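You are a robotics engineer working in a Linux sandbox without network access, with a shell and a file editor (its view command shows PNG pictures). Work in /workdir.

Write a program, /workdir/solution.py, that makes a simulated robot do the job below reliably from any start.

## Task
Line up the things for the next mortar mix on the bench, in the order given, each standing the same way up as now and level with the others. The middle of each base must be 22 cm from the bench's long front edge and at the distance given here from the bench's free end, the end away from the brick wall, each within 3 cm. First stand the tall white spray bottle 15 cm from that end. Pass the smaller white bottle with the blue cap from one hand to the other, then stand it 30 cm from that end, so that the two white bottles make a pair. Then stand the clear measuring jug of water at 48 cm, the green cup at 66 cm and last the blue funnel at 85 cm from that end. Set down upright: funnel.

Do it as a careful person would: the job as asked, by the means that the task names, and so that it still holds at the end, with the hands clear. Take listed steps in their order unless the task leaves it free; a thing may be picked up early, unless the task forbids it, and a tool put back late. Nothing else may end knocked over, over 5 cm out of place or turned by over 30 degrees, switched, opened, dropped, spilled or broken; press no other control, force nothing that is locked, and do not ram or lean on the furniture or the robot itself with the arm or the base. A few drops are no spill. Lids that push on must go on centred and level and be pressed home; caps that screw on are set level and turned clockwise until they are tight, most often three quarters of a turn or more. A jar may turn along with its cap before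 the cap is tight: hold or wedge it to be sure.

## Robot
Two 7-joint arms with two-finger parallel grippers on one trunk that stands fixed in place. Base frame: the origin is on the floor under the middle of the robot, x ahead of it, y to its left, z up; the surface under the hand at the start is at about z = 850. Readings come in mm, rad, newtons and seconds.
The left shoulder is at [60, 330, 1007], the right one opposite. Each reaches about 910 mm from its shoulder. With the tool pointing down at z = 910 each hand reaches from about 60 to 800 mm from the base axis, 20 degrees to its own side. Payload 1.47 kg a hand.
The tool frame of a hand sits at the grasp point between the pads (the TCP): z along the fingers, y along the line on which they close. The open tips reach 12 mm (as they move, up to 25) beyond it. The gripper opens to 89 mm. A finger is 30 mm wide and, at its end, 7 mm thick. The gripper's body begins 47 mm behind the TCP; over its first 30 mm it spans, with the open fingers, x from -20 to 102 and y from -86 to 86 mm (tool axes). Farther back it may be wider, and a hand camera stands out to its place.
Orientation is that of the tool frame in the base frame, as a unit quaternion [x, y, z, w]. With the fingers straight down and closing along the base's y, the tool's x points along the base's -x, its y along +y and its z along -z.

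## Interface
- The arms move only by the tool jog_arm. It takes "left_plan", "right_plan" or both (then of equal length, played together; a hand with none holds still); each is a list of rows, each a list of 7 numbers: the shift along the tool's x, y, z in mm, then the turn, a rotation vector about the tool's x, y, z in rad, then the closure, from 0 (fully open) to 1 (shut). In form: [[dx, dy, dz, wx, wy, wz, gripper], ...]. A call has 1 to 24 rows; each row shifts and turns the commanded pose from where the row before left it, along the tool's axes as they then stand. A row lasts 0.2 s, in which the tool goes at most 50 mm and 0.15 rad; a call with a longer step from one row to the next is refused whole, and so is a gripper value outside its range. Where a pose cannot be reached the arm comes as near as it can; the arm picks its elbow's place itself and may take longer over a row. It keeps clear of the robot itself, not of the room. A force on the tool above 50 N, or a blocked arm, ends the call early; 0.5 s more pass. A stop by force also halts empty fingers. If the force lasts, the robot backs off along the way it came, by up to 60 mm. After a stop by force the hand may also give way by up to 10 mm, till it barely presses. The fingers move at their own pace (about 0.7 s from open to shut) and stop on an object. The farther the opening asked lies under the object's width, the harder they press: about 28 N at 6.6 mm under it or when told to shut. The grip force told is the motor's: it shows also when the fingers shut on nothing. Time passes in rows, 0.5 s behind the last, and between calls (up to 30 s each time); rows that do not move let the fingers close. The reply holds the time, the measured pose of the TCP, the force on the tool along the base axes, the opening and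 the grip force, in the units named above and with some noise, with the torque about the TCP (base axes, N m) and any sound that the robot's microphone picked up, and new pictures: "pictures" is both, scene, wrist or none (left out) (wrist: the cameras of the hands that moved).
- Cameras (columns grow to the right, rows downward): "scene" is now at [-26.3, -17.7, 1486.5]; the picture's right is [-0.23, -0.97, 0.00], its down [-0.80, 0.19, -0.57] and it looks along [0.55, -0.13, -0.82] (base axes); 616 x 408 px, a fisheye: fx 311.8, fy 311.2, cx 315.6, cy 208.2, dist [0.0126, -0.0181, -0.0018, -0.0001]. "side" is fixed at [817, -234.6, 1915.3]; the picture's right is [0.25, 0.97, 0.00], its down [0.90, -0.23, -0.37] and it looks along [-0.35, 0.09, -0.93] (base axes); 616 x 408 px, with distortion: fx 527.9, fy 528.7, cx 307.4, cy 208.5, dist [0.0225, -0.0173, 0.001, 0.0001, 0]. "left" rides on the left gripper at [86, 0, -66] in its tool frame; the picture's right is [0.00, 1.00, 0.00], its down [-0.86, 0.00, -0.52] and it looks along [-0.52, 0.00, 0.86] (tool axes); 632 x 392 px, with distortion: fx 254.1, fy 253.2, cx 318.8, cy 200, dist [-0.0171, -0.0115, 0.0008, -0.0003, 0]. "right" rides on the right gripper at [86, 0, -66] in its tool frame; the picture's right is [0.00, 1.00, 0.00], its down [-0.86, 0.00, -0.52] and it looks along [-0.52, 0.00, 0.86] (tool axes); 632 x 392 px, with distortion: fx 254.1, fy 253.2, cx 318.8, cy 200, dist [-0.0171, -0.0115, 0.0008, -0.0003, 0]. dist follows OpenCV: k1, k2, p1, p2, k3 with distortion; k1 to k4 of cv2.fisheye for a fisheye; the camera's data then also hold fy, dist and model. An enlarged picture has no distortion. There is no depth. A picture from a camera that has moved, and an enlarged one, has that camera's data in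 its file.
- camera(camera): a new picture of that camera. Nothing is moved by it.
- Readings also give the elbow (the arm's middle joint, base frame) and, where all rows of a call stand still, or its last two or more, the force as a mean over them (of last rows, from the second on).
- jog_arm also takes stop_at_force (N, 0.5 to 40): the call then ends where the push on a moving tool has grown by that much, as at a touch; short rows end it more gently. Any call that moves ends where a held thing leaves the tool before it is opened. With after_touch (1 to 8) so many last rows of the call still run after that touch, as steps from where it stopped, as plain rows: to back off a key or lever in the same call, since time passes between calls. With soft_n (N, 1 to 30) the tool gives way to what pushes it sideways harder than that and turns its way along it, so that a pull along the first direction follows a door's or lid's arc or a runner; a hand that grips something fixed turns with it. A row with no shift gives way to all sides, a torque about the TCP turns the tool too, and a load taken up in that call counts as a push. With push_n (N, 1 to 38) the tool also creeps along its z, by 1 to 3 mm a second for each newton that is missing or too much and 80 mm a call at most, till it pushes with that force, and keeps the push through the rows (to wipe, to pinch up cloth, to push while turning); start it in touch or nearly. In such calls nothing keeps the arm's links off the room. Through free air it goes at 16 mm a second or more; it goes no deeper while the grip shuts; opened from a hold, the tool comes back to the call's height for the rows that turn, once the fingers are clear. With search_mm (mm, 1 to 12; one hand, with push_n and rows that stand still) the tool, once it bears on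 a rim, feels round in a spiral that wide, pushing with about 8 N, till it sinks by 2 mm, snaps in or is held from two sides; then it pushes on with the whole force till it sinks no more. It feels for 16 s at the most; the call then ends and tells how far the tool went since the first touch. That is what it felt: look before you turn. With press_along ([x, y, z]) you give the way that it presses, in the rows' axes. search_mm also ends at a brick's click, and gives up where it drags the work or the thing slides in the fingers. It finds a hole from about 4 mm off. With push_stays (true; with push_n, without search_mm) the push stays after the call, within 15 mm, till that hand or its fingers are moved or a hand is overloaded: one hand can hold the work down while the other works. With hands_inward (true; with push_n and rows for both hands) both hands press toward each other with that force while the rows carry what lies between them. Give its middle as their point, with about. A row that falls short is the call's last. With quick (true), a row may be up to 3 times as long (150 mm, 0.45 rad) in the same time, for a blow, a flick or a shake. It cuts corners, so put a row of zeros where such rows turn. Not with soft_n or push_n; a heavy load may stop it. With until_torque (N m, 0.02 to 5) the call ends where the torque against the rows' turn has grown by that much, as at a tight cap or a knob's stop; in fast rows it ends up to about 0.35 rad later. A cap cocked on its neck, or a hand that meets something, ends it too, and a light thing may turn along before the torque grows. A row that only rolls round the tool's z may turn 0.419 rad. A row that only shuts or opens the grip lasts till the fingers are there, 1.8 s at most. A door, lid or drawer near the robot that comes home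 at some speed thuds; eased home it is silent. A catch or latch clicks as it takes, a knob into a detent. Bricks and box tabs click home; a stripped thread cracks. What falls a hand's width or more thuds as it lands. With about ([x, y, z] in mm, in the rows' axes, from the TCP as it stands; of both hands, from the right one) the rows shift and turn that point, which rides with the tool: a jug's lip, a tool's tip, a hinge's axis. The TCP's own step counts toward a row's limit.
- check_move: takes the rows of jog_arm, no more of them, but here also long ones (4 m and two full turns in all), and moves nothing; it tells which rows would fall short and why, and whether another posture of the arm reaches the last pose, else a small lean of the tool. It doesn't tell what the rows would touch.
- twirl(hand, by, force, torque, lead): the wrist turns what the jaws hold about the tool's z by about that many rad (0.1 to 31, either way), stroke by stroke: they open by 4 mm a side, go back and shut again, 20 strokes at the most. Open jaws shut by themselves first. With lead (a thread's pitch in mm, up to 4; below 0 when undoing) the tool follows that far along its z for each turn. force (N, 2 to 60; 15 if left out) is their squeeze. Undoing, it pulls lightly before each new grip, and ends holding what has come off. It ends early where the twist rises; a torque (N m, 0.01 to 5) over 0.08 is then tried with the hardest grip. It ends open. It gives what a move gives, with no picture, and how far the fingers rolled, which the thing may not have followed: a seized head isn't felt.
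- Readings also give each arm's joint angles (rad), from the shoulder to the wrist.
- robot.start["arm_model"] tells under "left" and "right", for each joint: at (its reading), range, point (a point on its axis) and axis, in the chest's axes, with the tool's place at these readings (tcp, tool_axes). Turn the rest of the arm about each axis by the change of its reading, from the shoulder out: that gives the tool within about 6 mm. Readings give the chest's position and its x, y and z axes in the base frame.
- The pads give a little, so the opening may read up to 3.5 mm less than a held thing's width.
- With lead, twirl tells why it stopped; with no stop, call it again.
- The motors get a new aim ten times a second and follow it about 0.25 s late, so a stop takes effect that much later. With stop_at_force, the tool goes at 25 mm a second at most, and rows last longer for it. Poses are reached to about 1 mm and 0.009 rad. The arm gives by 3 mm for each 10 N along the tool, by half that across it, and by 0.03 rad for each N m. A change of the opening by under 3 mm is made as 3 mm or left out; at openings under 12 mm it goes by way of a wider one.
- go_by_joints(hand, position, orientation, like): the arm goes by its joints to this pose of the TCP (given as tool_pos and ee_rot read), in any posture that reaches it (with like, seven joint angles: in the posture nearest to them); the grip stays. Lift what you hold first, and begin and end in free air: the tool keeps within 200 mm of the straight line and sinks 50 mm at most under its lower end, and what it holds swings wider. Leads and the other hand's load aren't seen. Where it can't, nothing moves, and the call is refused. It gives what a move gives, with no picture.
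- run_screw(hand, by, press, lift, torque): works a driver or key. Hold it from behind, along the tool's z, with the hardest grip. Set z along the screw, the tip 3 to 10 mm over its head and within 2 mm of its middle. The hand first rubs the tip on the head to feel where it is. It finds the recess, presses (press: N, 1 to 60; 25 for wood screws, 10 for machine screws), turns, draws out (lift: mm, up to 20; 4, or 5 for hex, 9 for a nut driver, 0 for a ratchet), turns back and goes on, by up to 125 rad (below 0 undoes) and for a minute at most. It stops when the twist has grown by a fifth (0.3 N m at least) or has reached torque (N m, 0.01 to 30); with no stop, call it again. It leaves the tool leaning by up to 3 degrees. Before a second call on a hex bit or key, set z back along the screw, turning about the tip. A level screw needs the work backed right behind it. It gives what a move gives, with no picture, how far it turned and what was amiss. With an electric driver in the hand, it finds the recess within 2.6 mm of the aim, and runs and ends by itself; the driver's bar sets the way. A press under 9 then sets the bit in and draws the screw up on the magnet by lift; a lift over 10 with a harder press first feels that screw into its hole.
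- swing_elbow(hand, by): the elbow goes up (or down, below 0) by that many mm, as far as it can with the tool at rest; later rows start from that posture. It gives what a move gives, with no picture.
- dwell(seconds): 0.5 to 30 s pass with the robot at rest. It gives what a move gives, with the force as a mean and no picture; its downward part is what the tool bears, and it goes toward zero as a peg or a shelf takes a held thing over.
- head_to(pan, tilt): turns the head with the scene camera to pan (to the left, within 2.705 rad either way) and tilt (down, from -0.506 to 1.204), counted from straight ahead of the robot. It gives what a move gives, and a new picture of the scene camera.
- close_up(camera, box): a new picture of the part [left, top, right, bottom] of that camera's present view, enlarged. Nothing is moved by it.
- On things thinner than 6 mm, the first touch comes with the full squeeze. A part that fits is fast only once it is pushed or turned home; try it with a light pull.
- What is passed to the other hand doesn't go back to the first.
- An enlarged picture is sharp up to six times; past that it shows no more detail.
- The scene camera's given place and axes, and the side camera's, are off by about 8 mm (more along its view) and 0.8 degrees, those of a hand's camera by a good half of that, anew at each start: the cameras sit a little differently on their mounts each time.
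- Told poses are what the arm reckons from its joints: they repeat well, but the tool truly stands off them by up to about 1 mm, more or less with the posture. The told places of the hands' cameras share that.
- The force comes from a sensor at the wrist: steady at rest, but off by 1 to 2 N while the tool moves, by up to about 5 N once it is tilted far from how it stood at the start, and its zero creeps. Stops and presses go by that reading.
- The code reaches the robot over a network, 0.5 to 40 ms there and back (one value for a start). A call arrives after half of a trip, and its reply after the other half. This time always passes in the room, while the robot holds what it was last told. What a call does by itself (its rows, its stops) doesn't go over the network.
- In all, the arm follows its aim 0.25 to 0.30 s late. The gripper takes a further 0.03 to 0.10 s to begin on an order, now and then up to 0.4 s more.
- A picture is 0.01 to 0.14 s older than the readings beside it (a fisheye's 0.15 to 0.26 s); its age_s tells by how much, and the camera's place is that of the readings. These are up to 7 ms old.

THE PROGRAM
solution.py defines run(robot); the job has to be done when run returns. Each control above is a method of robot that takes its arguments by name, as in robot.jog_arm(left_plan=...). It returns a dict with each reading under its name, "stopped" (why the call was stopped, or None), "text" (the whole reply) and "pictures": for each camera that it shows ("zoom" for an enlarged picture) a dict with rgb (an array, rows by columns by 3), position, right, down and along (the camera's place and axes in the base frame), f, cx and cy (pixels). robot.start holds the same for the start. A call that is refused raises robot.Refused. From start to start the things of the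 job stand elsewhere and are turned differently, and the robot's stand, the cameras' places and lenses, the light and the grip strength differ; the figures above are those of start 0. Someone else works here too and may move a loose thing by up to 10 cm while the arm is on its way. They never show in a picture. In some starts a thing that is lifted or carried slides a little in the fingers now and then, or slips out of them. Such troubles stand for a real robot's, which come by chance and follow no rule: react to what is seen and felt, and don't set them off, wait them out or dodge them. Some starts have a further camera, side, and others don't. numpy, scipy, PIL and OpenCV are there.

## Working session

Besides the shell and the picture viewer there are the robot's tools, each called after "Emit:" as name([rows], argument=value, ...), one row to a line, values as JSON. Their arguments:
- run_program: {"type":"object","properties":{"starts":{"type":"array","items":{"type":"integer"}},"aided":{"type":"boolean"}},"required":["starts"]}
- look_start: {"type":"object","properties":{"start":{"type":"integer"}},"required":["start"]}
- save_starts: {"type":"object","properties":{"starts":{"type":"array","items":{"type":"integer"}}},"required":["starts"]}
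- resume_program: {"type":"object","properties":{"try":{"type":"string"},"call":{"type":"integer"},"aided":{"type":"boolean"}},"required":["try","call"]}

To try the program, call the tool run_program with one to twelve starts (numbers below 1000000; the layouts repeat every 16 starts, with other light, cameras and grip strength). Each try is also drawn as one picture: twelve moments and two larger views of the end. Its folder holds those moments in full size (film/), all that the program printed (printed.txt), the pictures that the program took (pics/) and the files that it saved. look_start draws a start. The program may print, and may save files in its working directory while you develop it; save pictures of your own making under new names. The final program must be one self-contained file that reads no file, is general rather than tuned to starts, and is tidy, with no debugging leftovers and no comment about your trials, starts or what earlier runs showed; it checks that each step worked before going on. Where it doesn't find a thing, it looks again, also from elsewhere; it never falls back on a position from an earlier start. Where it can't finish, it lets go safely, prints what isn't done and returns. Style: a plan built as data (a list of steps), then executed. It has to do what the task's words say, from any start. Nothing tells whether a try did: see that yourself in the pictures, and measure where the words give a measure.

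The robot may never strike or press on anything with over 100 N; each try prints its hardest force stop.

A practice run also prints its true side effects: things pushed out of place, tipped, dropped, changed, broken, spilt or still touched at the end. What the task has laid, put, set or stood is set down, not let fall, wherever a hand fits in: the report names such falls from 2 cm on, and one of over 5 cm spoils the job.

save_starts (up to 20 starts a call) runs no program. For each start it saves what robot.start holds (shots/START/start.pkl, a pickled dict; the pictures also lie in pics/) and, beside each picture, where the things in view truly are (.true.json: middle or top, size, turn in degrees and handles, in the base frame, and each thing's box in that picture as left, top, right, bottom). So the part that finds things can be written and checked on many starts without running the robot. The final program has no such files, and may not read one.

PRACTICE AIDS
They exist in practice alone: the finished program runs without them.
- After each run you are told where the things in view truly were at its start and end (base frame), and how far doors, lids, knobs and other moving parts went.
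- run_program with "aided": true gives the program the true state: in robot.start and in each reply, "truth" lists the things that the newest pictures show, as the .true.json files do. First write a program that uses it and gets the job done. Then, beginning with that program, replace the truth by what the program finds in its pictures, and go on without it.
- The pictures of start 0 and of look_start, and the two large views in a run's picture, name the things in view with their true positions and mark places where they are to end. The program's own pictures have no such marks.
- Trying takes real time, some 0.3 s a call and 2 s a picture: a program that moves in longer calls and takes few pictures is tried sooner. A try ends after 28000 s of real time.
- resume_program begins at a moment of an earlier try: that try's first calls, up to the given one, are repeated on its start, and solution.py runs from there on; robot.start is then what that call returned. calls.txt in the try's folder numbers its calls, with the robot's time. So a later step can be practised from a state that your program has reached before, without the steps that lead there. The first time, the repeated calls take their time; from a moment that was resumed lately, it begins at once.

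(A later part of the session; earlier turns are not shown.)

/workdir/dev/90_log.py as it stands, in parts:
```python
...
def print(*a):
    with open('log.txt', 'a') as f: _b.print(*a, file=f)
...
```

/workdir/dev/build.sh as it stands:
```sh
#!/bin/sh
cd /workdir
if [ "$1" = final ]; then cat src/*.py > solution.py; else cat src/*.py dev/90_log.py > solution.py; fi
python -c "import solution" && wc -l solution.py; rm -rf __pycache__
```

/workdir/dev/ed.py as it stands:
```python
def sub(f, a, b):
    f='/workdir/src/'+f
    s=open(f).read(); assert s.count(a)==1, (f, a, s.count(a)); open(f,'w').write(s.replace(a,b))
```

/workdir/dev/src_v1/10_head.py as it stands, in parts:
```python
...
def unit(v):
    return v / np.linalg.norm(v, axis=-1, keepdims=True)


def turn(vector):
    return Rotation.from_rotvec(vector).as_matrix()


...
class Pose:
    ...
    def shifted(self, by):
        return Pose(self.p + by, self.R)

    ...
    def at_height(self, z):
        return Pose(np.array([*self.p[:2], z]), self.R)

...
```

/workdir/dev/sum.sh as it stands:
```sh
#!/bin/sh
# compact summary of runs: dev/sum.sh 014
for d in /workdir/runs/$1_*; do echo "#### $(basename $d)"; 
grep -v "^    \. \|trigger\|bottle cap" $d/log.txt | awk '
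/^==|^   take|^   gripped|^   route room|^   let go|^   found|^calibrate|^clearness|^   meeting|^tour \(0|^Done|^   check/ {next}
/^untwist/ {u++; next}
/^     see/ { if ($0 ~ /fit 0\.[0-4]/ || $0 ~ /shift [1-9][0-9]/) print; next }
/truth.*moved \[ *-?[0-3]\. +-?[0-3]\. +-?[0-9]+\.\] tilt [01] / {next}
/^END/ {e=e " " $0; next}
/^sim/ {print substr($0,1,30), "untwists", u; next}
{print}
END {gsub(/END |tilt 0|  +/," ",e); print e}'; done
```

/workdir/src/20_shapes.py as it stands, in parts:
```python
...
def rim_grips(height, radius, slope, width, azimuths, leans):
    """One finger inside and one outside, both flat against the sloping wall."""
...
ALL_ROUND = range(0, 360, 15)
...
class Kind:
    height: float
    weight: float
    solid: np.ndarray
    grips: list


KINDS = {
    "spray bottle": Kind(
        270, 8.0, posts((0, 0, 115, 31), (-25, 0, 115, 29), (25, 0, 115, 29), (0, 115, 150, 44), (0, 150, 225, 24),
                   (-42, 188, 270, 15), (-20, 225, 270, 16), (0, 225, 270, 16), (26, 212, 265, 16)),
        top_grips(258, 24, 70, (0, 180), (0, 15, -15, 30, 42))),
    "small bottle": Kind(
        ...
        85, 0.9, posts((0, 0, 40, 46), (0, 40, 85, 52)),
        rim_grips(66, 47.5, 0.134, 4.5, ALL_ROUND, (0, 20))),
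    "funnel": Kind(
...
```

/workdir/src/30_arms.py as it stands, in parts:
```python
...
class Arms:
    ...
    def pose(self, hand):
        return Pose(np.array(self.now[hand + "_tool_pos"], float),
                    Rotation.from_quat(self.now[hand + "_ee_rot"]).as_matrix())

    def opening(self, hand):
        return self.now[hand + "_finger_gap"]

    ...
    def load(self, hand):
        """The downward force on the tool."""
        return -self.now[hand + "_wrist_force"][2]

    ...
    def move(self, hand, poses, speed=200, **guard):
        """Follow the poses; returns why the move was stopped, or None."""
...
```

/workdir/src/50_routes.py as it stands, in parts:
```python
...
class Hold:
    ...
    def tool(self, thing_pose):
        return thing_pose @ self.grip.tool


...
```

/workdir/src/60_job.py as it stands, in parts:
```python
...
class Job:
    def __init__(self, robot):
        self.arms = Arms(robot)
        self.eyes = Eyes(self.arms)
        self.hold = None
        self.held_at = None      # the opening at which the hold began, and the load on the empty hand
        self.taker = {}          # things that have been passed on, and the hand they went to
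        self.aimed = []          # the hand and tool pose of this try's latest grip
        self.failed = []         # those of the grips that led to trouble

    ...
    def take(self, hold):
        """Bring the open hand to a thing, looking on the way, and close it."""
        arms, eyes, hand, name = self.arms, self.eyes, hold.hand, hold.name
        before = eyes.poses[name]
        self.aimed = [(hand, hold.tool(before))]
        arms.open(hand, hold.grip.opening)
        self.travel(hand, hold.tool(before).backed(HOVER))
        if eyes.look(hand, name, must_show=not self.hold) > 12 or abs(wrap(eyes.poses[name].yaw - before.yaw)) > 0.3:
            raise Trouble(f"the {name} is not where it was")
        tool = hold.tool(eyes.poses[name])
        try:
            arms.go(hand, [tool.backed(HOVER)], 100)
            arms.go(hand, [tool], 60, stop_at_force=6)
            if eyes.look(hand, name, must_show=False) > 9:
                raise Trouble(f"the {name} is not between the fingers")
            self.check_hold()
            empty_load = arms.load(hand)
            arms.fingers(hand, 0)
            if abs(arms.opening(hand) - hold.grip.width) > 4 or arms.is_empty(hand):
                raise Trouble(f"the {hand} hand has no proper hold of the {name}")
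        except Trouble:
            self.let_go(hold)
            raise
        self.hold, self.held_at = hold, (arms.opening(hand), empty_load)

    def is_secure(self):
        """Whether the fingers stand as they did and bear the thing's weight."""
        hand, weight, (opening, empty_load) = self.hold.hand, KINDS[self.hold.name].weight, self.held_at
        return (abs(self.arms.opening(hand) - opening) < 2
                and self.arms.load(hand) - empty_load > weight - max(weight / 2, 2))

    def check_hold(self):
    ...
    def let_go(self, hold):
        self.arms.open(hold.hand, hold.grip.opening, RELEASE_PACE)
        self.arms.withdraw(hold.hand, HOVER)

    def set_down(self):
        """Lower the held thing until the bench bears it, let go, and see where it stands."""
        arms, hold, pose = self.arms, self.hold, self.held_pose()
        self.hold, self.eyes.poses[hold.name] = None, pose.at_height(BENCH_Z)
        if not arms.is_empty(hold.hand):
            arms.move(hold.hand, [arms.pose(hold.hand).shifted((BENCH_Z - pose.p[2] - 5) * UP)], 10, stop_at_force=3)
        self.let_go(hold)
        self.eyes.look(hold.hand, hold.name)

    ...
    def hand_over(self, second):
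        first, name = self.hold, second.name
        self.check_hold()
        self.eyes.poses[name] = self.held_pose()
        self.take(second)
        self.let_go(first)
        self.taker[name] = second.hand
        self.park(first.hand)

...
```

Emit:
resume_program(try="017_start52", call=170, aided=true)

```text
start 52: the program ran to its end; ended at 244 s after 13 calls; force stops 4, the hardest at 50 N; side effects: mixing cup is still touched; picture: runs/018_start52/film.png
truly, at the start (base frame, mm): spray bottle middle [476.0, 199.0, 985.0], turned -90.0 degrees; front of the bench top [490.0, -350.0, 850.0], turned -90.0 degrees; plasticiser bottle middle [580.0, -337.0, 932.0], turned -120.0 degrees; measuring jug middle [708.0, -149.0, 922.0], turned -90.0 degrees; mixing cup middle [529.0, -477.0, 893.0], turned -126.0 degrees; funnel middle [440.0, -85.0, 912.0], turned -90.0 degrees; spray bottle trigger middle [476.0, 236.0, 1075.0], turned to -0.0 degrees (shut 0.0, open 20.0); bottle cap middle [580.0, -337.0, 1010.0], turned -120.0 degrees
truly, at the end (base frame, mm): spray bottle middle [579.0, 400.0, 985.0], turned -90.0 degrees; front of the bench top [490.0, -350.0, 850.0], turned -90.0 degrees; plasticiser bottle middle [580.0, 250.0, 932.0], turned -121.0 degrees; measuring jug middle [578.0, 54.0, 922.0], turned -92.0 degrees; mixing cup middle [578.0, -113.0, 894.0], turned -126.0 degrees; funnel middle [440.0, -85.0, 912.0], turned -90.0 degrees; spray bottle trigger middle [579.0, 437.0, 1075.0], turned to -0.0 degrees (shut 0.0, open 20.0); face brick middle [715.0, -405.0, 878.0], turned -94.0 degrees; bench scale tare button middle [766.0, 150.0, 914.0], slid to -0.0 (shut 0.0, open 2.0); bottle cap middle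 [580.0, 250.0, 1010.0], turned -121.0 degrees; jointing iron middle [825.0, -338.0, 864.0], turned 88.0 degrees; start button middle [943.0, -160.0, 905.0], slid to -0.0 (shut 0.0, open 5.0); power isolator middle [938.0, -160.0, 990.0], turned to 0.0 degrees (shut -90.0, open 0.0); stop button middle [943.0, -225.0, 905.0], slid to -0.0 (shut 0.0, open 5.0); belt direction switch middle [937.0, -235.0, 990.0], turned to 40.0 degrees (shut -40.0, open 40.0); count reset button middle [943.0, -290.0, 905.0], slid to -0.0 (shut 0.0, open 5.0)
truly, parts that move: spray bottle trigger turns from 0 (shut) to 20 (open) degrees: -0 at the start, -0 to -0 on the way, -0 at the end; bench scale tare button slides from 0 (shut) to 2 (open) mm: -0 at the start, -0 to -0 on the way, -0 at the end; belt speed dial turns from -60 (shut) to 60 (open) degrees: 0 at the start, 0 to 0 on the way, 0 at the end; agitator switch turns from -40 (shut) to 40 (open) degrees: -40 at the start, -40 to -40 on the way, -40 at the end; belt direction switch turns from -40 (shut) to 40 (open) degrees: 40 at the start, 40 to 40 on the way, 40 at the end; emergency stop slides from 0 (shut) to 8 (open) mm: 0 at the start, 0 to 0 on the way, 0 at the end; count reset button slides from 0 (shut) to 5 (open) mm: -0 at the start, -0 to -0 on the way, -0 at the end; power isolator turns from -90 (shut) to 0 (open) degrees: 0 at the start, 0 to 0 on the way, 0 at the end
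[546.0, -142.7, 947.2] [-0.4, 0.1, -1.0]
[546.3, -143.4, 921.3] [-0.4, 0.3, -0.7] [-0.06, -0.02, -0.01] 4.4 None
[546.3, -143.6, 919.7] [-0.3, 0.1, -0.6] [-0.04, -0.02, 0.0] 4.4 None [([852.0, 939.0], 1)]
[545.2, -143.8, 917.8] [-0.7, -0.1, -0.8] [-0.01, -0.05, -0.01] 4.4 stopped in row 1 (right hand): the force on the tool passed its limit at 50 N (the readings are from after the stop); the commanded pose is now the measured one [([852.0, 937.0], 0)]
[546.0, -143.9, 918.8] [0.7, 0.2, 0.8] [-0.03, 0.08, 0.01] 4.4 stopped in row 1 (right hand): the force on the tool passed its limit at 50 N (the readings are from after the stop); the commanded pose is now the measured one [([853.0, 939.0], 0)]
[545.3, -143.8, 917.4] [-0.2, 0.2, -0.6] [-0.05, 0.0, -0.01] 4.4 None [([851.0, 938.0], 1)]
[545.6, -144.3, 916.3] [-2.7, -2.4, 5.5] [0.66, -0.6, 0.01] 4.4 None [([852.0, 939.0], 1)]
[545.7, -143.8, 916.4] [-1.3, -0.2, -0.3] [0.01, -0.1, -0.01] 4.4 stopped in row 1 (right hand): the force on the tool passed its limit at 50 N (the readings are from after the stop); the commanded pose is now the measured one [([852.0, 938.0], 0)]
[545.9, -144.1, 915.5] [-0.4, -0.1, -0.5] [0.0, -0.04, -0.01] 4.4 stopped in row 1 (right hand): the force on the tool passed its limit at 50 N (the readings are from after the stop); the commanded pose is now the measured one [([852.0, 937.0], 0)]
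[546.4, -144.4, 915.4] [-0.6, -0.1, 0.4] [-0.02, -0.02, -0.01] 4.4 None [([852.0, 938.0], 0)]
[546.0, -143.9, 914.5] [-0.6, 0.0, -0.1] [-0.01, -0.03, -0.01] 4.4 None [([852.0, 938.0], 0)]
[546.2, -144.7, 913.7] [0.1, 0.4, 1.0] [-0.1, 0.02, 0.0] 4.8 None [([852.0, 938.0], 0)]
[546.6, -144.2, 913.0] [-1.6, -0.9, 4.6] [0.19, -0.16, 0.03] 4.8 None [([851.0, 938.0], 1)]
[546.4, -144.6, 911.9] [-2.5, -1.6, 6.0] [0.2, -0.17, 0.02] 5.2 None [([850.0, 937.0], 1)]
```

```bash
cd /workdir && cat > solution.py <<'EOF'
import numpy as np
from scipy.spatial.transform import Rotation
def run(robot):
    r = robot.start
    def mv(shift, rot=(0, 0, 0), n=1, **k):
        nonlocal r
        R = Rotation.from_quat(r["right_ee_rot"]).as_matrix()
        r = robot.jog_arm(right_plan=[[*(R.T @ np.array(shift) / n), *(R.T @ np.array(rot) / n), 1.0]] * n, **k)
    def show(tag):
        cup = [t for t in r.get("truth", []) if t["name"] == "mixing cup"]
        print(tag, r["right_tool_pos"], r["right_wrist_force"], r["right_finger_gap"], (r["stopped"] or "")[30:90], [(c["foot_top_z"], c.get("tilt")) for c in cup])
    mv((0, 0, -20.), n=4)
    for rot in [(0.025, 0, 0), (-0.025, 0, 0), (0, 0.025, 0), (0, -0.025, 0), (0.018, -0.018, 0), (-0.018, 0.018, 0), (0, 0, 0), (0, 0, 0)]:
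        mv((0, 0, 0.), rot)
        mv((0, 0, -20.), n=10, stop_at_force=3); show(rot)
        mv((0, 0, 8.), n=2)
        mv((0, 0, 0.), -np.array(rot))
    mv((0, 0, 20.), n=2)
EOF
```

```text
(no output)
```

Emit:
resume_program(try="017_start52", call=170, aided=true)

```text
start 52: the program ran to its end; ended at 267 s after 34 calls; force stops 0; side effects: mixing cup is still touched; picture: runs/019_start52/film.png
truly, at the start (base frame, mm): spray bottle middle [476.0, 199.0, 985.0], turned -90.0 degrees; front of the bench top [490.0, -350.0, 850.0], turned -90.0 degrees; plasticiser bottle middle [580.0, -337.0, 932.0], turned -120.0 degrees; measuring jug middle [708.0, -149.0, 922.0], turned -90.0 degrees; mixing cup middle [529.0, -477.0, 893.0], turned -126.0 degrees; funnel middle [440.0, -85.0, 912.0], turned -90.0 degrees; spray bottle trigger middle [476.0, 236.0, 1075.0], turned to -0.0 degrees (shut 0.0, open 20.0); bottle cap middle [580.0, -337.0, 1010.0], turned -120.0 degrees
truly, at the end (base frame, mm): spray bottle middle [579.0, 400.0, 985.0], turned -90.0 degrees; front of the bench top [490.0, -350.0, 850.0], turned -90.0 degrees; plasticiser bottle middle [580.0, 250.0, 932.0], turned -121.0 degrees; measuring jug middle [578.0, 54.0, 922.0], turned -92.0 degrees; mixing cup middle [578.0, -112.0, 923.0], turned -127.0 degrees; funnel middle [440.0, -85.0, 912.0], turned -90.0 degrees; spray bottle trigger middle [579.0, 437.0, 1075.0], turned to -0.0 degrees (shut 0.0, open 20.0); face brick middle [715.0, -405.0, 878.0], turned -94.0 degrees; bench scale tare button middle [766.0, 150.0, 914.0], slid to -0.0 (shut 0.0, open 2.0); bottle cap middle [580.0, 250.0, 1010.0], turned -121.0 degrees; jointing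 iron middle [825.0, -338.0, 864.0], turned 88.0 degrees; power isolator middle [938.0, -160.0, 990.0], turned to 0.0 degrees (shut -90.0, open 0.0); start button middle [943.0, -160.0, 905.0], slid to -0.0 (shut 0.0, open 5.0); belt direction switch middle [937.0, -235.0, 990.0], turned to 40.0 degrees (shut -40.0, open 40.0); stop button middle [943.0, -225.0, 905.0], slid to -0.0 (shut 0.0, open 5.0); count reset button middle [943.0, -290.0, 905.0], slid to -0.0 (shut 0.0, open 5.0)
truly, parts that move: spray bottle trigger turns from 0 (shut) to 20 (open) degrees: -0 at the start, -0 to -0 on the way, -0 at the end; bench scale tare button slides from 0 (shut) to 2 (open) mm: -0 at the start, -0 to -0 on the way, -0 at the end; power isolator turns from -90 (shut) to 0 (open) degrees: 0 at the start, 0 to 0 on the way, 0 at the end; start button slides from 0 (shut) to 5 (open) mm: -0 at the start, -0 to -0 on the way, -0 at the end; belt direction switch turns from -40 (shut) to 40 (open) degrees: 40 at the start, 40 to 40 on the way, 40 at the end; stop button slides from 0 (shut) to 5 (open) mm: -0 at the start, -0 to -0 on the way, -0 at the end; count reset button slides from 0 (shut) to 5 (open) mm: -0 at the start, -0 to -0 on the way, -0 at the end
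(0.025, 0, 0) [546.5, -143.6, 918.7] [-0.4, 0.2, 0.4] 4.4  the force on the tool changed by as much as was asked; the  [([851.0, 940.0], 1)]
(-0.025, 0, 0) [545.9, -143.4, 921.1] [-0.7, -0.4, -0.7] 4.4  the force on the tool changed by as much as was asked; the  [([852.0, 941.0], 2)]
(0, 0.025, 0) [546.4, -142.8, 921.1] [-0.3, 0.4, -0.8] 4.4  the force on the tool changed by as much as was asked; the  [([851.0, 942.0], 2)]
(0, -0.025, 0) [546.8, -143.4, 917.7] [-0.5, -0.4, 0.9] 4.4  the force on the tool changed by as much as was asked; the  [([851.0, 939.0], 1)]
(0.018, -0.018, 0) [546.4, -142.8, 917.8] [-0.6, 0.1, 0.2] 4.4  the force on the tool changed by as much as was asked; the  [([851.0, 939.0], 1)]
(-0.018, 0.018, 0) [545.6, -143.0, 920.8] [-0.1, 0.1, -0.7] 4.4  the force on the tool changed by as much as was asked; the  [([851.0, 941.0], 2)]
(0, 0, 0) [545.9, -143.4, 919.6] [-0.2, 0.5, -0.7] 4.4  the force on the tool changed by as much as was asked; the  [([852.0, 939.0], 1)]
(0, 0, 0) [546.3, -143.4, 919.0] [-0.3, 0.1, -0.7] 4.4  the force on the tool changed by as much as was asked; the  [([851.0, 939.0], 1)]
```

```bash
cd /workdir && python - <<'EOF'
import sys; sys.path.insert(0,'dev')
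from ed import sub
sub('60_job.py', "# the opening at which the hold began, and the load on the empty hand", "# the opening and the load that belong to the hold")
sub('60_job.py', "self.hold, self.held_at = hold, (arms.opening(hand), empty_load)", "self.hold, self.held_at = hold, (arms.opening(hand), empty_load + KINDS[name].weight)")
sub('60_job.py', """        hand, weight, (opening, empty_load) = self.hold.hand, KINDS[self.hold.name].weight, self.held_at
        return (abs(self.arms.opening(hand) - opening) < 2
                and self.arms.load(hand) - empty_load > weight - max(weight / 2, 2))
""", """        hand, weight, (opening, load) = self.hold.hand, KINDS[self.hold.name].weight, self.held_at
        return abs(self.arms.opening(hand) - opening) < 2 and self.arms.load(hand) > load - max(weight / 2, 2)
""")
sub('60_job.py', """        self.let_go(first)
        self.taker[name] = second.hand
""", """        self.let_go(first)
        self.taker[name], self.held_at = second.hand, (self.held_at[0], self.arms.load(second.hand))
""")
sub('60_job.py', """            arms.move(hold.hand, [arms.pose(hold.hand).shifted((BENCH_Z - pose.p[2] - 5) * UP)], 10, stop_at_force=3)
""", """            tip = turn(KINDS[hold.name].tip * np.cross(UP, unit(pose.p - arms.pose(hold.hand).p)))
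            arms.move(hold.hand, [hold.tool(Pose(pose.p, tip @ pose.R).at_height(BENCH_Z - 5))], 10, stop_at_force=3)
""")
sub('20_shapes.py', """    grips: list

""", """    grips: list
    tip: float = 0.0     # away from the hand while it is set down, so that a thin flat base lands on its edge

""")
sub('20_shapes.py', "rim_grips(66, 47.5, 0.134, 4.5, ALL_ROUND, (0, 20))),", "rim_grips(66, 47.5, 0.134, 4.5, ALL_ROUND, (0, 20)), tip=0.07),")
EOF
dev/build.sh
```

```text
1426 solution.py
```

Emit:
run_program(starts=[52,44,65,66,67,69,70,71], aided=true)

```text
start 52: the program ran to its end; ended at 248 s after 183 calls; force stops 0; side effects: none; picture: runs/020_start52/film.png
truly, at the start (base frame, mm): spray bottle middle [476.0, 199.0, 985.0], turned -90.0 degrees; front of the bench top [490.0, -350.0, 850.0], turned -90.0 degrees; plasticiser bottle middle [580.0, -337.0, 932.0], turned -120.0 degrees; measuring jug middle [708.0, -149.0, 922.0], turned -90.0 degrees; mixing cup middle [529.0, -477.0, 893.0], turned -126.0 degrees; funnel middle [440.0, -85.0, 912.0], turned -90.0 degrees; spray bottle trigger middle [476.0, 236.0, 1075.0], turned to -0.0 degrees (shut 0.0, open 20.0); bottle cap middle [580.0, -337.0, 1010.0], turned -120.0 degrees
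truly, at the end (base frame, mm): spray bottle middle [581.0, 401.0, 985.0], turned -90.0 degrees; front of the bench top [490.0, -350.0, 850.0], turned -90.0 degrees; plasticiser bottle middle [578.0, 250.0, 932.0], turned -121.0 degrees; measuring jug middle [576.0, 55.0, 922.0], turned -93.0 degrees; mixing cup middle [580.0, -111.0, 893.0], turned -125.0 degrees; funnel middle [581.0, -309.0, 912.0], turned -90.0 degrees; spray bottle trigger middle [581.0, 438.0, 1075.0], turned to -0.0 degrees (shut 0.0, open 20.0); bottle cap middle [578.0, 250.0, 1010.0], turned -121.0 degrees
truly, parts that move: spray bottle trigger turns from 0 (shut) to 20 (open) degrees: -0 at the start, -0 to -0 on the way, -0 at the end; bench scale tare button slides from 0 (shut) to 2 (open) mm: -0 at the start, -0 to -0 on the way, -0 at the end; belt speed dial turns from -60 (shut) to 60 (open) degrees: 0 at the start, 0 to 0 on the way, 0 at the end; agitator switch turns from -40 (shut) to 40 (open) degrees: -40 at the start, -40 to -40 on the way, -40 at the end; belt direction switch turns from -40 (shut) to 40 (open) degrees: 40 at the start, 40 to 40 on the way, 40 at the end; emergency stop slides from 0 (shut) to 8 (open) mm: 0 at the start, 0 to 0 on the way, 0 at the end; count reset button slides from 0 (shut) to 5 (open) mm: -0 at the start, -0 to -0 on the way, -0 at the end; power isolator turns from -90 (shut) to 0 (open) degrees: 0 at the start, 0 to 0 on the way, 0 at the end

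start 44: the program ran to its end; ended at 240 s after 177 calls; force stops 0; side effects: none; picture: runs/020_start44/film.png
truly, at the start (base frame, mm): spray bottle middle [476.0, 72.0, 985.0], turned -90.0 degrees; front of the bench top [490.0, -450.0, 850.0], turned -90.0 degrees; plasticiser bottle middle [434.0, -462.0, 932.0], turned 95.0 degrees; measuring jug middle [697.0, -227.0, 922.0], turned -90.0 degrees; mixing cup middle [585.0, -576.0, 893.0], turned 72.0 degrees; funnel middle [440.0, -165.0, 912.0], turned -90.0 degrees; spray bottle trigger middle [476.0, 109.0, 1075.0], turned to -0.0 degrees (shut 0.0, open 20.0); bottle cap middle [434.0, -462.0, 1010.0], turned 95.0 degrees
truly, at the end (base frame, mm): spray bottle middle [580.0, 298.0, 985.0], turned -90.0 degrees; front of the bench top [490.0, -450.0, 850.0], turned -90.0 degrees; plasticiser bottle middle [580.0, 150.0, 932.0], turned 101.0 degrees; measuring jug middle [580.0, -44.0, 922.0], turned -87.0 degrees; mixing cup middle [581.0, -211.0, 893.0], turned 71.0 degrees; funnel middle [582.0, -411.0, 912.0], turned -90.0 degrees; spray bottle trigger middle [580.0, 335.0, 1075.0], turned to -0.0 degrees (shut 0.0, open 20.0); bottle cap middle [580.0, 150.0, 1010.0], turned 101.0 degrees
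truly, parts that move: spray bottle trigger turns from 0 (shut) to 20 (open) degrees: -0 at the start, -0 to -0 on the way, -0 at the end; bench scale tare button slides from 0 (shut) to 2 (open) mm: -0 at the start, -0 to -0 on the way, -0 at the end; power isolator turns from -90 (shut) to 0 (open) degrees: 0 at the start, 0 to 0 on the way, 0 at the end; belt direction switch turns from -40 (shut) to 40 (open) degrees: 40 at the start, 40 to 40 on the way, 40 at the end; belt speed dial turns from -60 (shut) to 60 (open) degrees: 0 at the start, 0 to 0 on the way, 0 at the end; start button slides from 0 (shut) to 5 (open) mm: -0 at the start, -0 to -0 on the way, -0 at the end; stop button slides from 0 (shut) to 5 (open) mm: -0 at the start, -0 to -0 on the way, -0 at the end; count reset button slides from 0 (shut) to 5 (open) mm: -0 at the start, -0 to -0 on the way, -0 at the end

start 65: the program ran to its end; ended at 238 s after 177 calls; force stops 0; side effects: none; picture: runs/020_start65/film.png
truly, at the start (base frame, mm): spray bottle middle [498.0, 94.0, 985.0], turned -90.0 degrees; front of the bench top [490.0, -400.0, 850.0], turned -90.0 degrees; plasticiser bottle middle [410.0, -271.0, 932.0], turned -112.0 degrees; measuring jug middle [678.0, -188.0, 922.0], turned -90.0 degrees; mixing cup middle [566.0, -541.0, 893.0], turned 124.0 degrees; funnel middle [440.0, -130.0, 912.0], turned -90.0 degrees; bottle cap middle [410.0, -271.0, 1010.0], turned -112.0 degrees; spray bottle trigger middle [498.0, 131.0, 1075.0], turned to -0.0 degrees (shut 0.0, open 20.0)
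truly, at the end (base frame, mm): spray bottle middle [577.0, 356.0, 985.0], turned -90.0 degrees; front of the bench top [490.0, -400.0, 850.0], turned -90.0 degrees; plasticiser bottle middle [577.0, 202.0, 932.0], turned -112.0 degrees; measuring jug middle [577.0, 10.0, 922.0], turned -89.0 degrees; mixing cup middle [581.0, -158.0, 893.0], turned 124.0 degrees; funnel middle [582.0, -357.0, 912.0], turned -90.0 degrees; spray bottle trigger middle [577.0, 392.0, 1075.0], turned to -0.0 degrees (shut 0.0, open 20.0); bottle cap middle [577.0, 202.0, 1010.0], turned -112.0 degrees
truly, parts that move: spray bottle trigger turns from 0 (shut) to 20 (open) degrees: -0 at the start, -0 to -0 on the way, -0 at the end; bench scale tare button slides from 0 (shut) to 2 (open) mm: -0 at the start, -0 to -0 on the way, -0 at the end; power isolator turns from -90 (shut) to 0 (open) degrees: 0 at the start, 0 to 0 on the way, 0 at the end; belt direction switch turns from -40 (shut) to 40 (open) degrees: 40 at the start, 40 to 40 on the way, 40 at the end; start button slides from 0 (shut) to 5 (open) mm: -0 at the start, -0 to -0 on the way, -0 at the end; belt speed dial turns from -60 (shut) to 60 (open) degrees: 0 at the start, 0 to 0 on the way, 0 at the end; stop button slides from 0 (shut) to 5 (open) mm: -0 at the start, -0 to -0 on the way, -0 at the end; agitator switch turns from -40 (shut) to 40 (open) degrees: -40 at the start, -40 to -40 on the way, -40 at the end

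start 66: the program ran to its end; ended at 241 s after 173 calls; force stops 0; side effects: none; picture: runs/020_start66/film.png
truly, at the start (base frame, mm): spray bottle middle [448.0, 221.0, 985.0], turned -90.0 degrees; front of the bench top [490.0, -350.0, 850.0], turned -90.0 degrees; plasticiser bottle middle [525.0, -252.0, 932.0], turned -86.0 degrees; measuring jug middle [652.0, -173.0, 922.0], turned -90.0 degrees; mixing cup middle [489.0, -431.0, 893.0], turned -79.0 degrees; funnel middle [438.0, -44.0, 912.0], turned 177.0 degrees; spray bottle trigger middle [448.0, 258.0, 1075.0], turned to -0.0 degrees (shut 0.0, open 20.0); bottle cap middle [525.0, -252.0, 1010.0], turned -86.0 degrees
truly, at the end (base frame, mm): spray bottle middle [581.0, 401.0, 985.0], turned -90.0 degrees; front of the bench top [490.0, -350.0, 850.0], turned -90.0 degrees; plasticiser bottle middle [577.0, 249.0, 932.0], turned -87.0 degrees; measuring jug middle [578.0, 55.0, 922.0], turned -88.0 degrees; mixing cup middle [580.0, -112.0, 893.0], turned -74.0 degrees; funnel middle [571.0, -297.0, 912.0], turned 178.0 degrees; spray bottle trigger middle [581.0, 438.0, 1075.0], turned to -0.0 degrees (shut 0.0, open 20.0); bottle cap middle [577.0, 249.0, 1010.0], turned -87.0 degrees
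truly, parts that move: spray bottle trigger turns from 0 (shut) to 20 (open) degrees: -0 at the start, -0 to -0 on the way, -0 at the end; bench scale tare button slides from 0 (shut) to 2 (open) mm: -0 at the start, -0 to -0 on the way, -0 at the end; belt direction switch turns from -40 (shut) to 40 (open) degrees: 40 at the start, 40 to 40 on the way, 40 at the end; belt speed dial turns from -60 (shut) to 60 (open) degrees: 0 at the start, 0 to 0 on the way, 0 at the end; power isolator turns from -90 (shut) to 0 (open) degrees: 0 at the start, 0 to 0 on the way, 0 at the end; agitator switch turns from -40 (shut) to 40 (open) degrees: -40 at the start, -40 to -40 on the way, -40 at the end; stop button slides from 0 (shut) to 5 (open) mm: -0 at the start, -0 to -0 on the way, -0 at the end; count reset button slides from 0 (shut) to 5 (open) mm: -0 at the start, -0 to -0 on the way, -0 at the end

start 67: the program ran to its end; ended at 257 s after 195 calls; force stops 0; side effects: none; picture: runs/020_start67/film.png
truly, at the start (base frame, mm): spray bottle middle [384.0, 324.0, 985.0], turned -90.0 degrees; front of the bench top [490.0, -350.0, 850.0], turned -90.0 degrees; plasticiser bottle middle [437.0, -225.0, 932.0], turned 95.0 degrees; measuring jug middle [714.0, -117.0, 922.0], turned -90.0 degrees; mixing cup middle [544.0, -460.0, 893.0], turned -55.0 degrees; funnel middle [409.0, -70.0, 912.0], turned -86.0 degrees; bottle cap middle [437.0, -225.0, 1010.0], turned 95.0 degrees; spray bottle trigger middle [384.0, 360.0, 1075.0], turned to -0.0 degrees (shut 0.0, open 20.0)
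truly, at the end (base frame, mm): spray bottle middle [578.0, 405.0, 985.0], turned -90.0 degrees; front of the bench top [490.0, -350.0, 850.0], turned -90.0 degrees; plasticiser bottle middle [577.0, 251.0, 932.0], turned 95.0 degrees; measuring jug middle [578.0, 56.0, 922.0], turned -90.0 degrees; mixing cup middle [581.0, -108.0, 893.0], turned -62.0 degrees; funnel middle [581.0, -308.0, 912.0], turned -86.0 degrees; spray bottle trigger middle [578.0, 441.0, 1075.0], turned to -0.0 degrees (shut 0.0, open 20.0); bottle cap middle [577.0, 251.0, 1010.0], turned 95.0 degrees
truly, parts that move: spray bottle trigger turns from 0 (shut) to 20 (open) degrees: -0 at the start, -0 to -0 on the way, -0 at the end; bench scale tare button slides from 0 (shut) to 2 (open) mm: -0 at the start, -0 to -0 on the way, -0 at the end; power isolator turns from -90 (shut) to 0 (open) degrees: 0 at the start, 0 to 0 on the way, 0 at the end; belt direction switch turns from -40 (shut) to 40 (open) degrees: 40 at the start, 40 to 40 on the way, 40 at the end; start button slides from 0 (shut) to 5 (open) mm: -0 at the start, -0 to -0 on the way, -0 at the end; stop button slides from 0 (shut) to 5 (open) mm: -0 at the start, -0 to -0 on the way, -0 at the end; belt speed dial turns from -60 (shut) to 60 (open) degrees: 0 at the start, 0 to 0 on the way, 0 at the end; count reset button slides from 0 (shut) to 5 (open) mm: -0 at the start, -0 to -0 on the way, -0 at the end

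start 69: the program ran to its end; ended at 265 s after 194 calls; force stops 0; side effects: none; picture: runs/020_start69/film.png
truly, at the start (base frame, mm): spray bottle middle [657.0, 5.0, 985.0], turned -90.0 degrees; front of the bench top [540.0, -400.0, 850.0], turned -90.0 degrees; plasticiser bottle middle [477.0, -254.0, 932.0], turned 4.0 degrees; measuring jug middle [773.0, -144.0, 922.0], turned -90.0 degrees; mixing cup middle [579.0, -472.0, 893.0], turned 33.0 degrees; funnel middle [490.0, -90.0, 912.0], turned -90.0 degrees; bottle cap middle [477.0, -254.0, 1010.0], turned 4.0 degrees; spray bottle trigger middle [657.0, 42.0, 1075.0], turned to -0.0 degrees (shut 0.0, open 20.0)
truly, at the end (base frame, mm): spray bottle middle [631.0, 354.0, 985.0], turned -88.0 degrees; front of the bench top [540.0, -400.0, 850.0], turned -90.0 degrees; plasticiser bottle middle [630.0, 204.0, 932.0], turned 4.0 degrees; measuring jug middle [631.0, 10.0, 922.0], turned -90.0 degrees; mixing cup middle [632.0, -158.0, 893.0], turned 32.0 degrees; funnel middle [634.0, -358.0, 912.0], turned -90.0 degrees; spray bottle trigger middle [630.0, 390.0, 1075.0], turned to -0.0 degrees (shut 0.0, open 20.0); bottle cap middle [630.0, 204.0, 1010.0], turned 4.0 degrees
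truly, parts that move: spray bottle trigger turns from 0 (shut) to 20 (open) degrees: -0 at the start, -0 to -0 on the way, -0 at the end; bench scale tare button slides from 0 (shut) to 2 (open) mm: -0 at the start, -0 to -0 on the way, -0 at the end; power isolator turns from -90 (shut) to 0 (open) degrees: 0 at the start, 0 to 0 on the way, 0 at the end; mortar pump slides from 0 (shut) to 35 (open) mm: -0 at the start, -0 to -0 on the way, -0 at the end; start button slides from 0 (shut) to 5 (open) mm: -0 at the start, -0 to -0 on the way, -0 at the end; belt direction switch turns from -40 (shut) to 40 (open) degrees: 40 at the start, 40 to 40 on the way, 40 at the end; stop button slides from 0 (shut) to 5 (open) mm: -0 at the start, -0 to -0 on the way, -0 at the end; belt speed dial turns from -60 (shut) to 60 (open) degrees: 0 at the start, 0 to 0 on the way, 0 at the end

start 70: the program ran to its end; ended at 246 s after 183 calls; force stops 0; side effects: none; picture: runs/020_start70/film.png
truly, at the start (base frame, mm): spray bottle middle [413.0, 160.0, 985.0], turned -90.0 degrees; front of the bench top [440.0, -350.0, 850.0], turned -90.0 degrees; plasticiser bottle middle [402.0, -371.0, 932.0], turned 8.0 degrees; measuring jug middle [604.0, -159.0, 922.0], turned -90.0 degrees; mixing cup middle [515.0, -386.0, 893.0], turned 85.0 degrees; funnel middle [390.0, -74.0, 912.0], turned -90.0 degrees; spray bottle trigger middle [413.0, 197.0, 1075.0], turned to -0.0 degrees (shut 0.0, open 20.0); bottle cap middle [402.0, -371.0, 1010.0], turned 8.0 degrees; bench scale tare button middle [716.0, 150.0, 914.0], slid to -0.0 (shut 0.0, open 2.0)
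truly, at the end (base frame, mm): spray bottle middle [530.0, 401.0, 985.0], turned -90.0 degrees; front of the bench top [440.0, -350.0, 850.0], turned -90.0 degrees; plasticiser bottle middle [529.0, 245.0, 932.0], turned 8.0 degrees; measuring jug middle [524.0, 53.0, 922.0], turned -92.0 degrees; mixing cup middle [527.0, -114.0, 893.0], turned 86.0 degrees; funnel middle [528.0, -312.0, 912.0], turned -90.0 degrees; spray bottle trigger middle [530.0, 438.0, 1075.0], turned to -0.0 degrees (shut 0.0, open 20.0); bottle cap middle [529.0, 245.0, 1010.0], turned 8.0 degrees
truly, parts that move: spray bottle trigger turns from 0 (shut) to 20 (open) degrees: -0 at the start, -0 to -0 on the way, -0 at the end; bench scale tare button slides from 0 (shut) to 2 (open) mm: -0 at the start, -0 to -0 on the way, -0 at the end; power isolator turns from -90 (shut) to 0 (open) degrees: 0 at the start, 0 to 0 on the way, 0 at the end; belt direction switch turns from -40 (shut) to 40 (open) degrees: 40 at the start, 40 to 40 on the way, 40 at the end; belt speed dial turns from -60 (shut) to 60 (open) degrees: 0 at the start, 0 to 0 on the way, 0 at the end; start button slides from 0 (shut) to 5 (open) mm: -0 at the start, -0 to -0 on the way, -0 at the end; stop button slides from 0 (shut) to 5 (open) mm: -0 at the start, -0 to -0 on the way, -0 at the end; emergency stop slides from 0 (shut) to 8 (open) mm: 0 at the start, 0 to 0 on the way, 0 at the end

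start 71: the program ran to its end; ended at 244 s after 172 calls; force stops 0; side effects: none; picture: runs/020_start71/film.png
truly, at the start (base frame, mm): spray bottle middle [515.0, 225.0, 985.0], turned -90.0 degrees; front of the bench top [490.0, -350.0, 850.0], turned -90.0 degrees; plasticiser bottle middle [576.0, -305.0, 932.0], turned 163.0 degrees; measuring jug middle [646.0, -117.0, 922.0], turned -90.0 degrees; mixing cup middle [573.0, -452.0, 893.0], turned 18.0 degrees; funnel middle [440.0, -75.0, 912.0], turned -90.0 degrees; spray bottle trigger middle [515.0, 262.0, 1075.0], turned to -0.0 degrees (shut 0.0, open 20.0); bottle cap middle [576.0, -305.0, 1010.0], turned 163.0 degrees; bench scale tare button middle [766.0, 150.0, 914.0], slid to -0.0 (shut 0.0, open 2.0)
truly, at the end (base frame, mm): spray bottle middle [575.0, 405.0, 985.0], turned -90.0 degrees; front of the bench top [490.0, -350.0, 850.0], turned -90.0 degrees; plasticiser bottle middle [575.0, 252.0, 932.0], turned 164.0 degrees; measuring jug middle [575.0, 58.0, 922.0], turned -89.0 degrees; mixing cup middle [576.0, -110.0, 893.0], turned 19.0 degrees; funnel middle [578.0, -307.0, 912.0], turned -90.0 degrees; spray bottle trigger middle [575.0, 442.0, 1075.0], turned to -0.0 degrees (shut 0.0, open 20.0); bottle cap middle [575.0, 252.0, 1010.0], turned 164.0 degrees
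truly, parts that move: spray bottle trigger turns from 0 (shut) to 20 (open) degrees: -0 at the start, -0 to -0 on the way, -0 at the end; bench scale tare button slides from 0 (shut) to 2 (open) mm: -0 at the start, -0 to -0 on the way, -0 at the end; belt speed dial turns from -60 (shut) to 60 (open) degrees: 0 at the start, 0 to 0 on the way, 0 at the end; belt direction switch turns from -40 (shut) to 40 (open) degrees: 40 at the start, 40 to 40 on the way, 40 at the end; agitator switch turns from -40 (shut) to 40 (open) degrees: -40 at the start, -40 to -40 on the way, -40 at the end; emergency stop slides from 0 (shut) to 8 (open) mm: 0 at the start, 0 to 0 on the way, 0 at the end; power isolator turns from -90 (shut) to 0 (open) degrees: 0 at the start, 0 to 0 on the way, 0 at the end; count reset button slides from 0 (shut) to 5 (open) mm: -0 at the start, -0 to -0 on the way, -0 at the end
```

```bash
cd /workdir && dev/sum.sh 020 | cut -c1-200
```

```text
#### 020_start44
bench (array([ 1., -1.,  0.]), np.float64(0.0))
     see 65 cup scene fit 0.34 seen 0.6 shift 2 err [0. 0. 0.] 0
     see 78 small bottle left fit 0.40 seen 1.4 shift 2 err [ 1. -0.  1.] 0
      * truth cup moved [  1.   1. -27.] tilt 2 z [851.0, 941.0] t 208.1
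sim 240.1 real 603 cpu 59 {'he untwists 2
  spray bottle [ 0. -4. 0.]    small bottle [0. 0. 0.]    jug [-1. 0. 0.]    cup [ 1. -1. 0.]    funnel [ 2. -1. 0.]  
#### 020_start52
bench (array([-2.4, -0.1,  0. ]), np.float64(0.15))
     see 48 spray bottle scene fit 0.64 seen 0.9 shift 10 err [9. 6. 0.] -0
     see 63 spray bottle scene fit 0.67 seen 0.9 shift 10 err [9. 6. 0.] -0
     see 77 small bottle left fit 0.42 seen 1.5 shift 2 err [0. 1. 1.] 0
     see 81 small bottle left fit 0.41 seen 0.8 shift 0 err [0. 1. 1.] 0
     see 88 spray bottle scene fit 0.68 seen 0.9 shift 10 err [9. 6. 0.] -0
     see 100 spray bottle scene fit 0.67 seen 0.7 shift 10 err [9. 6. 0.] -0
     see 116 spray bottle scene fit 0.68 seen 0.9 shift 10 err [9. 6. 0.] -0
     see 128 spray bottle scene fit 0.66 seen 0.9 shift 10 err [9. 6. 0.] -0
     see 138 cup right fit 0.43 seen 1.7 shift 1 err [ 0. -1.  0.] 0
     see 141 spray bottle scene fit 0.66 seen 0.9 shift 10 err [9. 6. 0.] -0
      * truth cup moved [  2.   1. -26.] tilt 2 z [851.0, 941.0] t 211.6
     see 154 spray bottle scene fit 0.66 seen 0.9 shift 10 err [9. 6. 0.] -0
     see 166 spray bottle scene fit 0.67 seen 0.9 shift 10 err [9. 6. 0.] -0
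     see 182 spray bottle scene fit 0.67 seen 0.9 shift 10 err [9. 6. 0.] -0
sim 247.8 real 601 cpu 58 {'he untwists 3
  spray bottle [ 1. -2. 0.]    small bottle [-2. 0. 0.]    jug [-3. -1. 0.]    cup [ 0. -1. 0.]    funnel [1. 1. 0.]  
#### 020_start65
bench (array([-3.6,  0.9,  0. ]), np.float64(0.3))
     see 77 small bottle left fit 0.48 seen 1.4 shift 1 err [0. 1. 1.] 0
     see 81 small bottle left fit 0.33 seen 0.8 shift 3 err [3. 1. 1.] 0
      * truth cup moved [  1.   1. -26.] tilt 2 z [852.0, 941.0] t 206.3
sim 238.4 real 592 cpu 44 {'he untwists 2
  spray bottle [-3. 4. 0.]    small bottle [-3. 2. 0.]    jug [-3. 4. 0.]    cup [1. 2. 0.]    funnel [2. 3. 0.]  
#### 020_start66
bench (array([-0.4, -0.1,  0. ]), np.float64(0.15))
      * truth cup moved [  1.   1. -26.] tilt 2 z [851.0, 941.0] t 206.4
sim 240.5 real 596 cpu 43 {'he untwists 2
  spray bottle [ 1. -2. 0.]    small bottle [-3. -1. 0.]    jug [-3. -1. 0.]    cup [ 0. -2. 0.]    funnel [1. 3. 0.]  
#### 020_start67
bench (array([-2.4, -0.1,  0. ]), np.float64(0.15))
      * truth cup moved [ 0. -4.  1.] tilt 0 z [851.0, 937.0] t 194.8
      * truth cup moved [-1.  0.  6.] tilt 7 z [850.0, 949.0] t 196.2
cup: the cup slipped in the right hand
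      * truth cup moved [  1.   0. -26.] tilt 2 z [851.0, 942.0] t 222.9
sim 256.4 real 645 cpu 60 {'he untwists 2
  spray bottle [-2. 2. 0.]    small bottle [-3. 1. 0.]    jug [-2. 0. 0.]    cup [1. 2. 0.]    funnel [0. 2. 0.]  
#### 020_start69
bench (array([-1.6,  1.1,  0. ]), np.float64(0.3))
      * truth spray bottle moved [-19.  33. -27.] tilt 5 z [848.0, 1127.0] t 83.0
      * truth spray bottle moved [ 7. -7. -2.] tilt 0 z [850.0, 1120.0] t 89.0
     see 49 spray bottle left fit 0.80 seen 1.5 shift 33 err [0. 1. 0.] 1
sim 264.6 real 634 cpu 57 {'he untwists 2
  spray bottle [1. 2. 0.]    small bottle [0. 4. 0.]    jug [1. 4. 0.]    cup [2. 2. 0.]    funnel [4. 2. 0.]  
#### 020_start70
bench (array([-1.6, -1.8,  0. ]), np.float64(-0.15))
     see 77 small bottle left fit 0.44 seen 1.5 shift 2 err [-1.  0.  2.] 0
     see 129 cup right fit 0.49 seen 1.9 shift 1 err [-1.  1.  0.] 0
     see 133 cup right fit 0.42 seen 1.7 shift 1 err [-0.  1.  0.] 0
      * truth cup moved [  1.   0. -26.] tilt 2 z [851.0, 942.0] t 206.2
      * truth funnel moved [-18. -66.   0.] tilt 0 z [850.0, 975.0] t 215.3
     see 155 funnel right fit 0.69 seen 1.6 shift 68 err [1. 0. 0.] -3
funnel: the funnel is not where it was
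sim 246.0 real 624 cpu 48 {'he untwists 2
  spray bottle [ 0. -2. 0.]    small bottle [-1. -5. 0.]    jug [-5. -3. 0.]    cup [-3. -4. 0.]    funnel [-2. -2. 0.]  
#### 020_start71
bench (array([-5.9,  0.9,  0. ]), np.float64(0.3))
      * truth cup moved [  1.   0. -25.] tilt 2 z [851.0, 942.0] t 211.2
sim 243.9 real 589 cpu 45 {'he untwists 2
  spray bottle [-5. 2. 0.]    small bottle [-5. 2. 0.]    jug [-5. 2. 0.]    cup [-4. 0. 0.]    funnel [-2. 3. 0.]  
```

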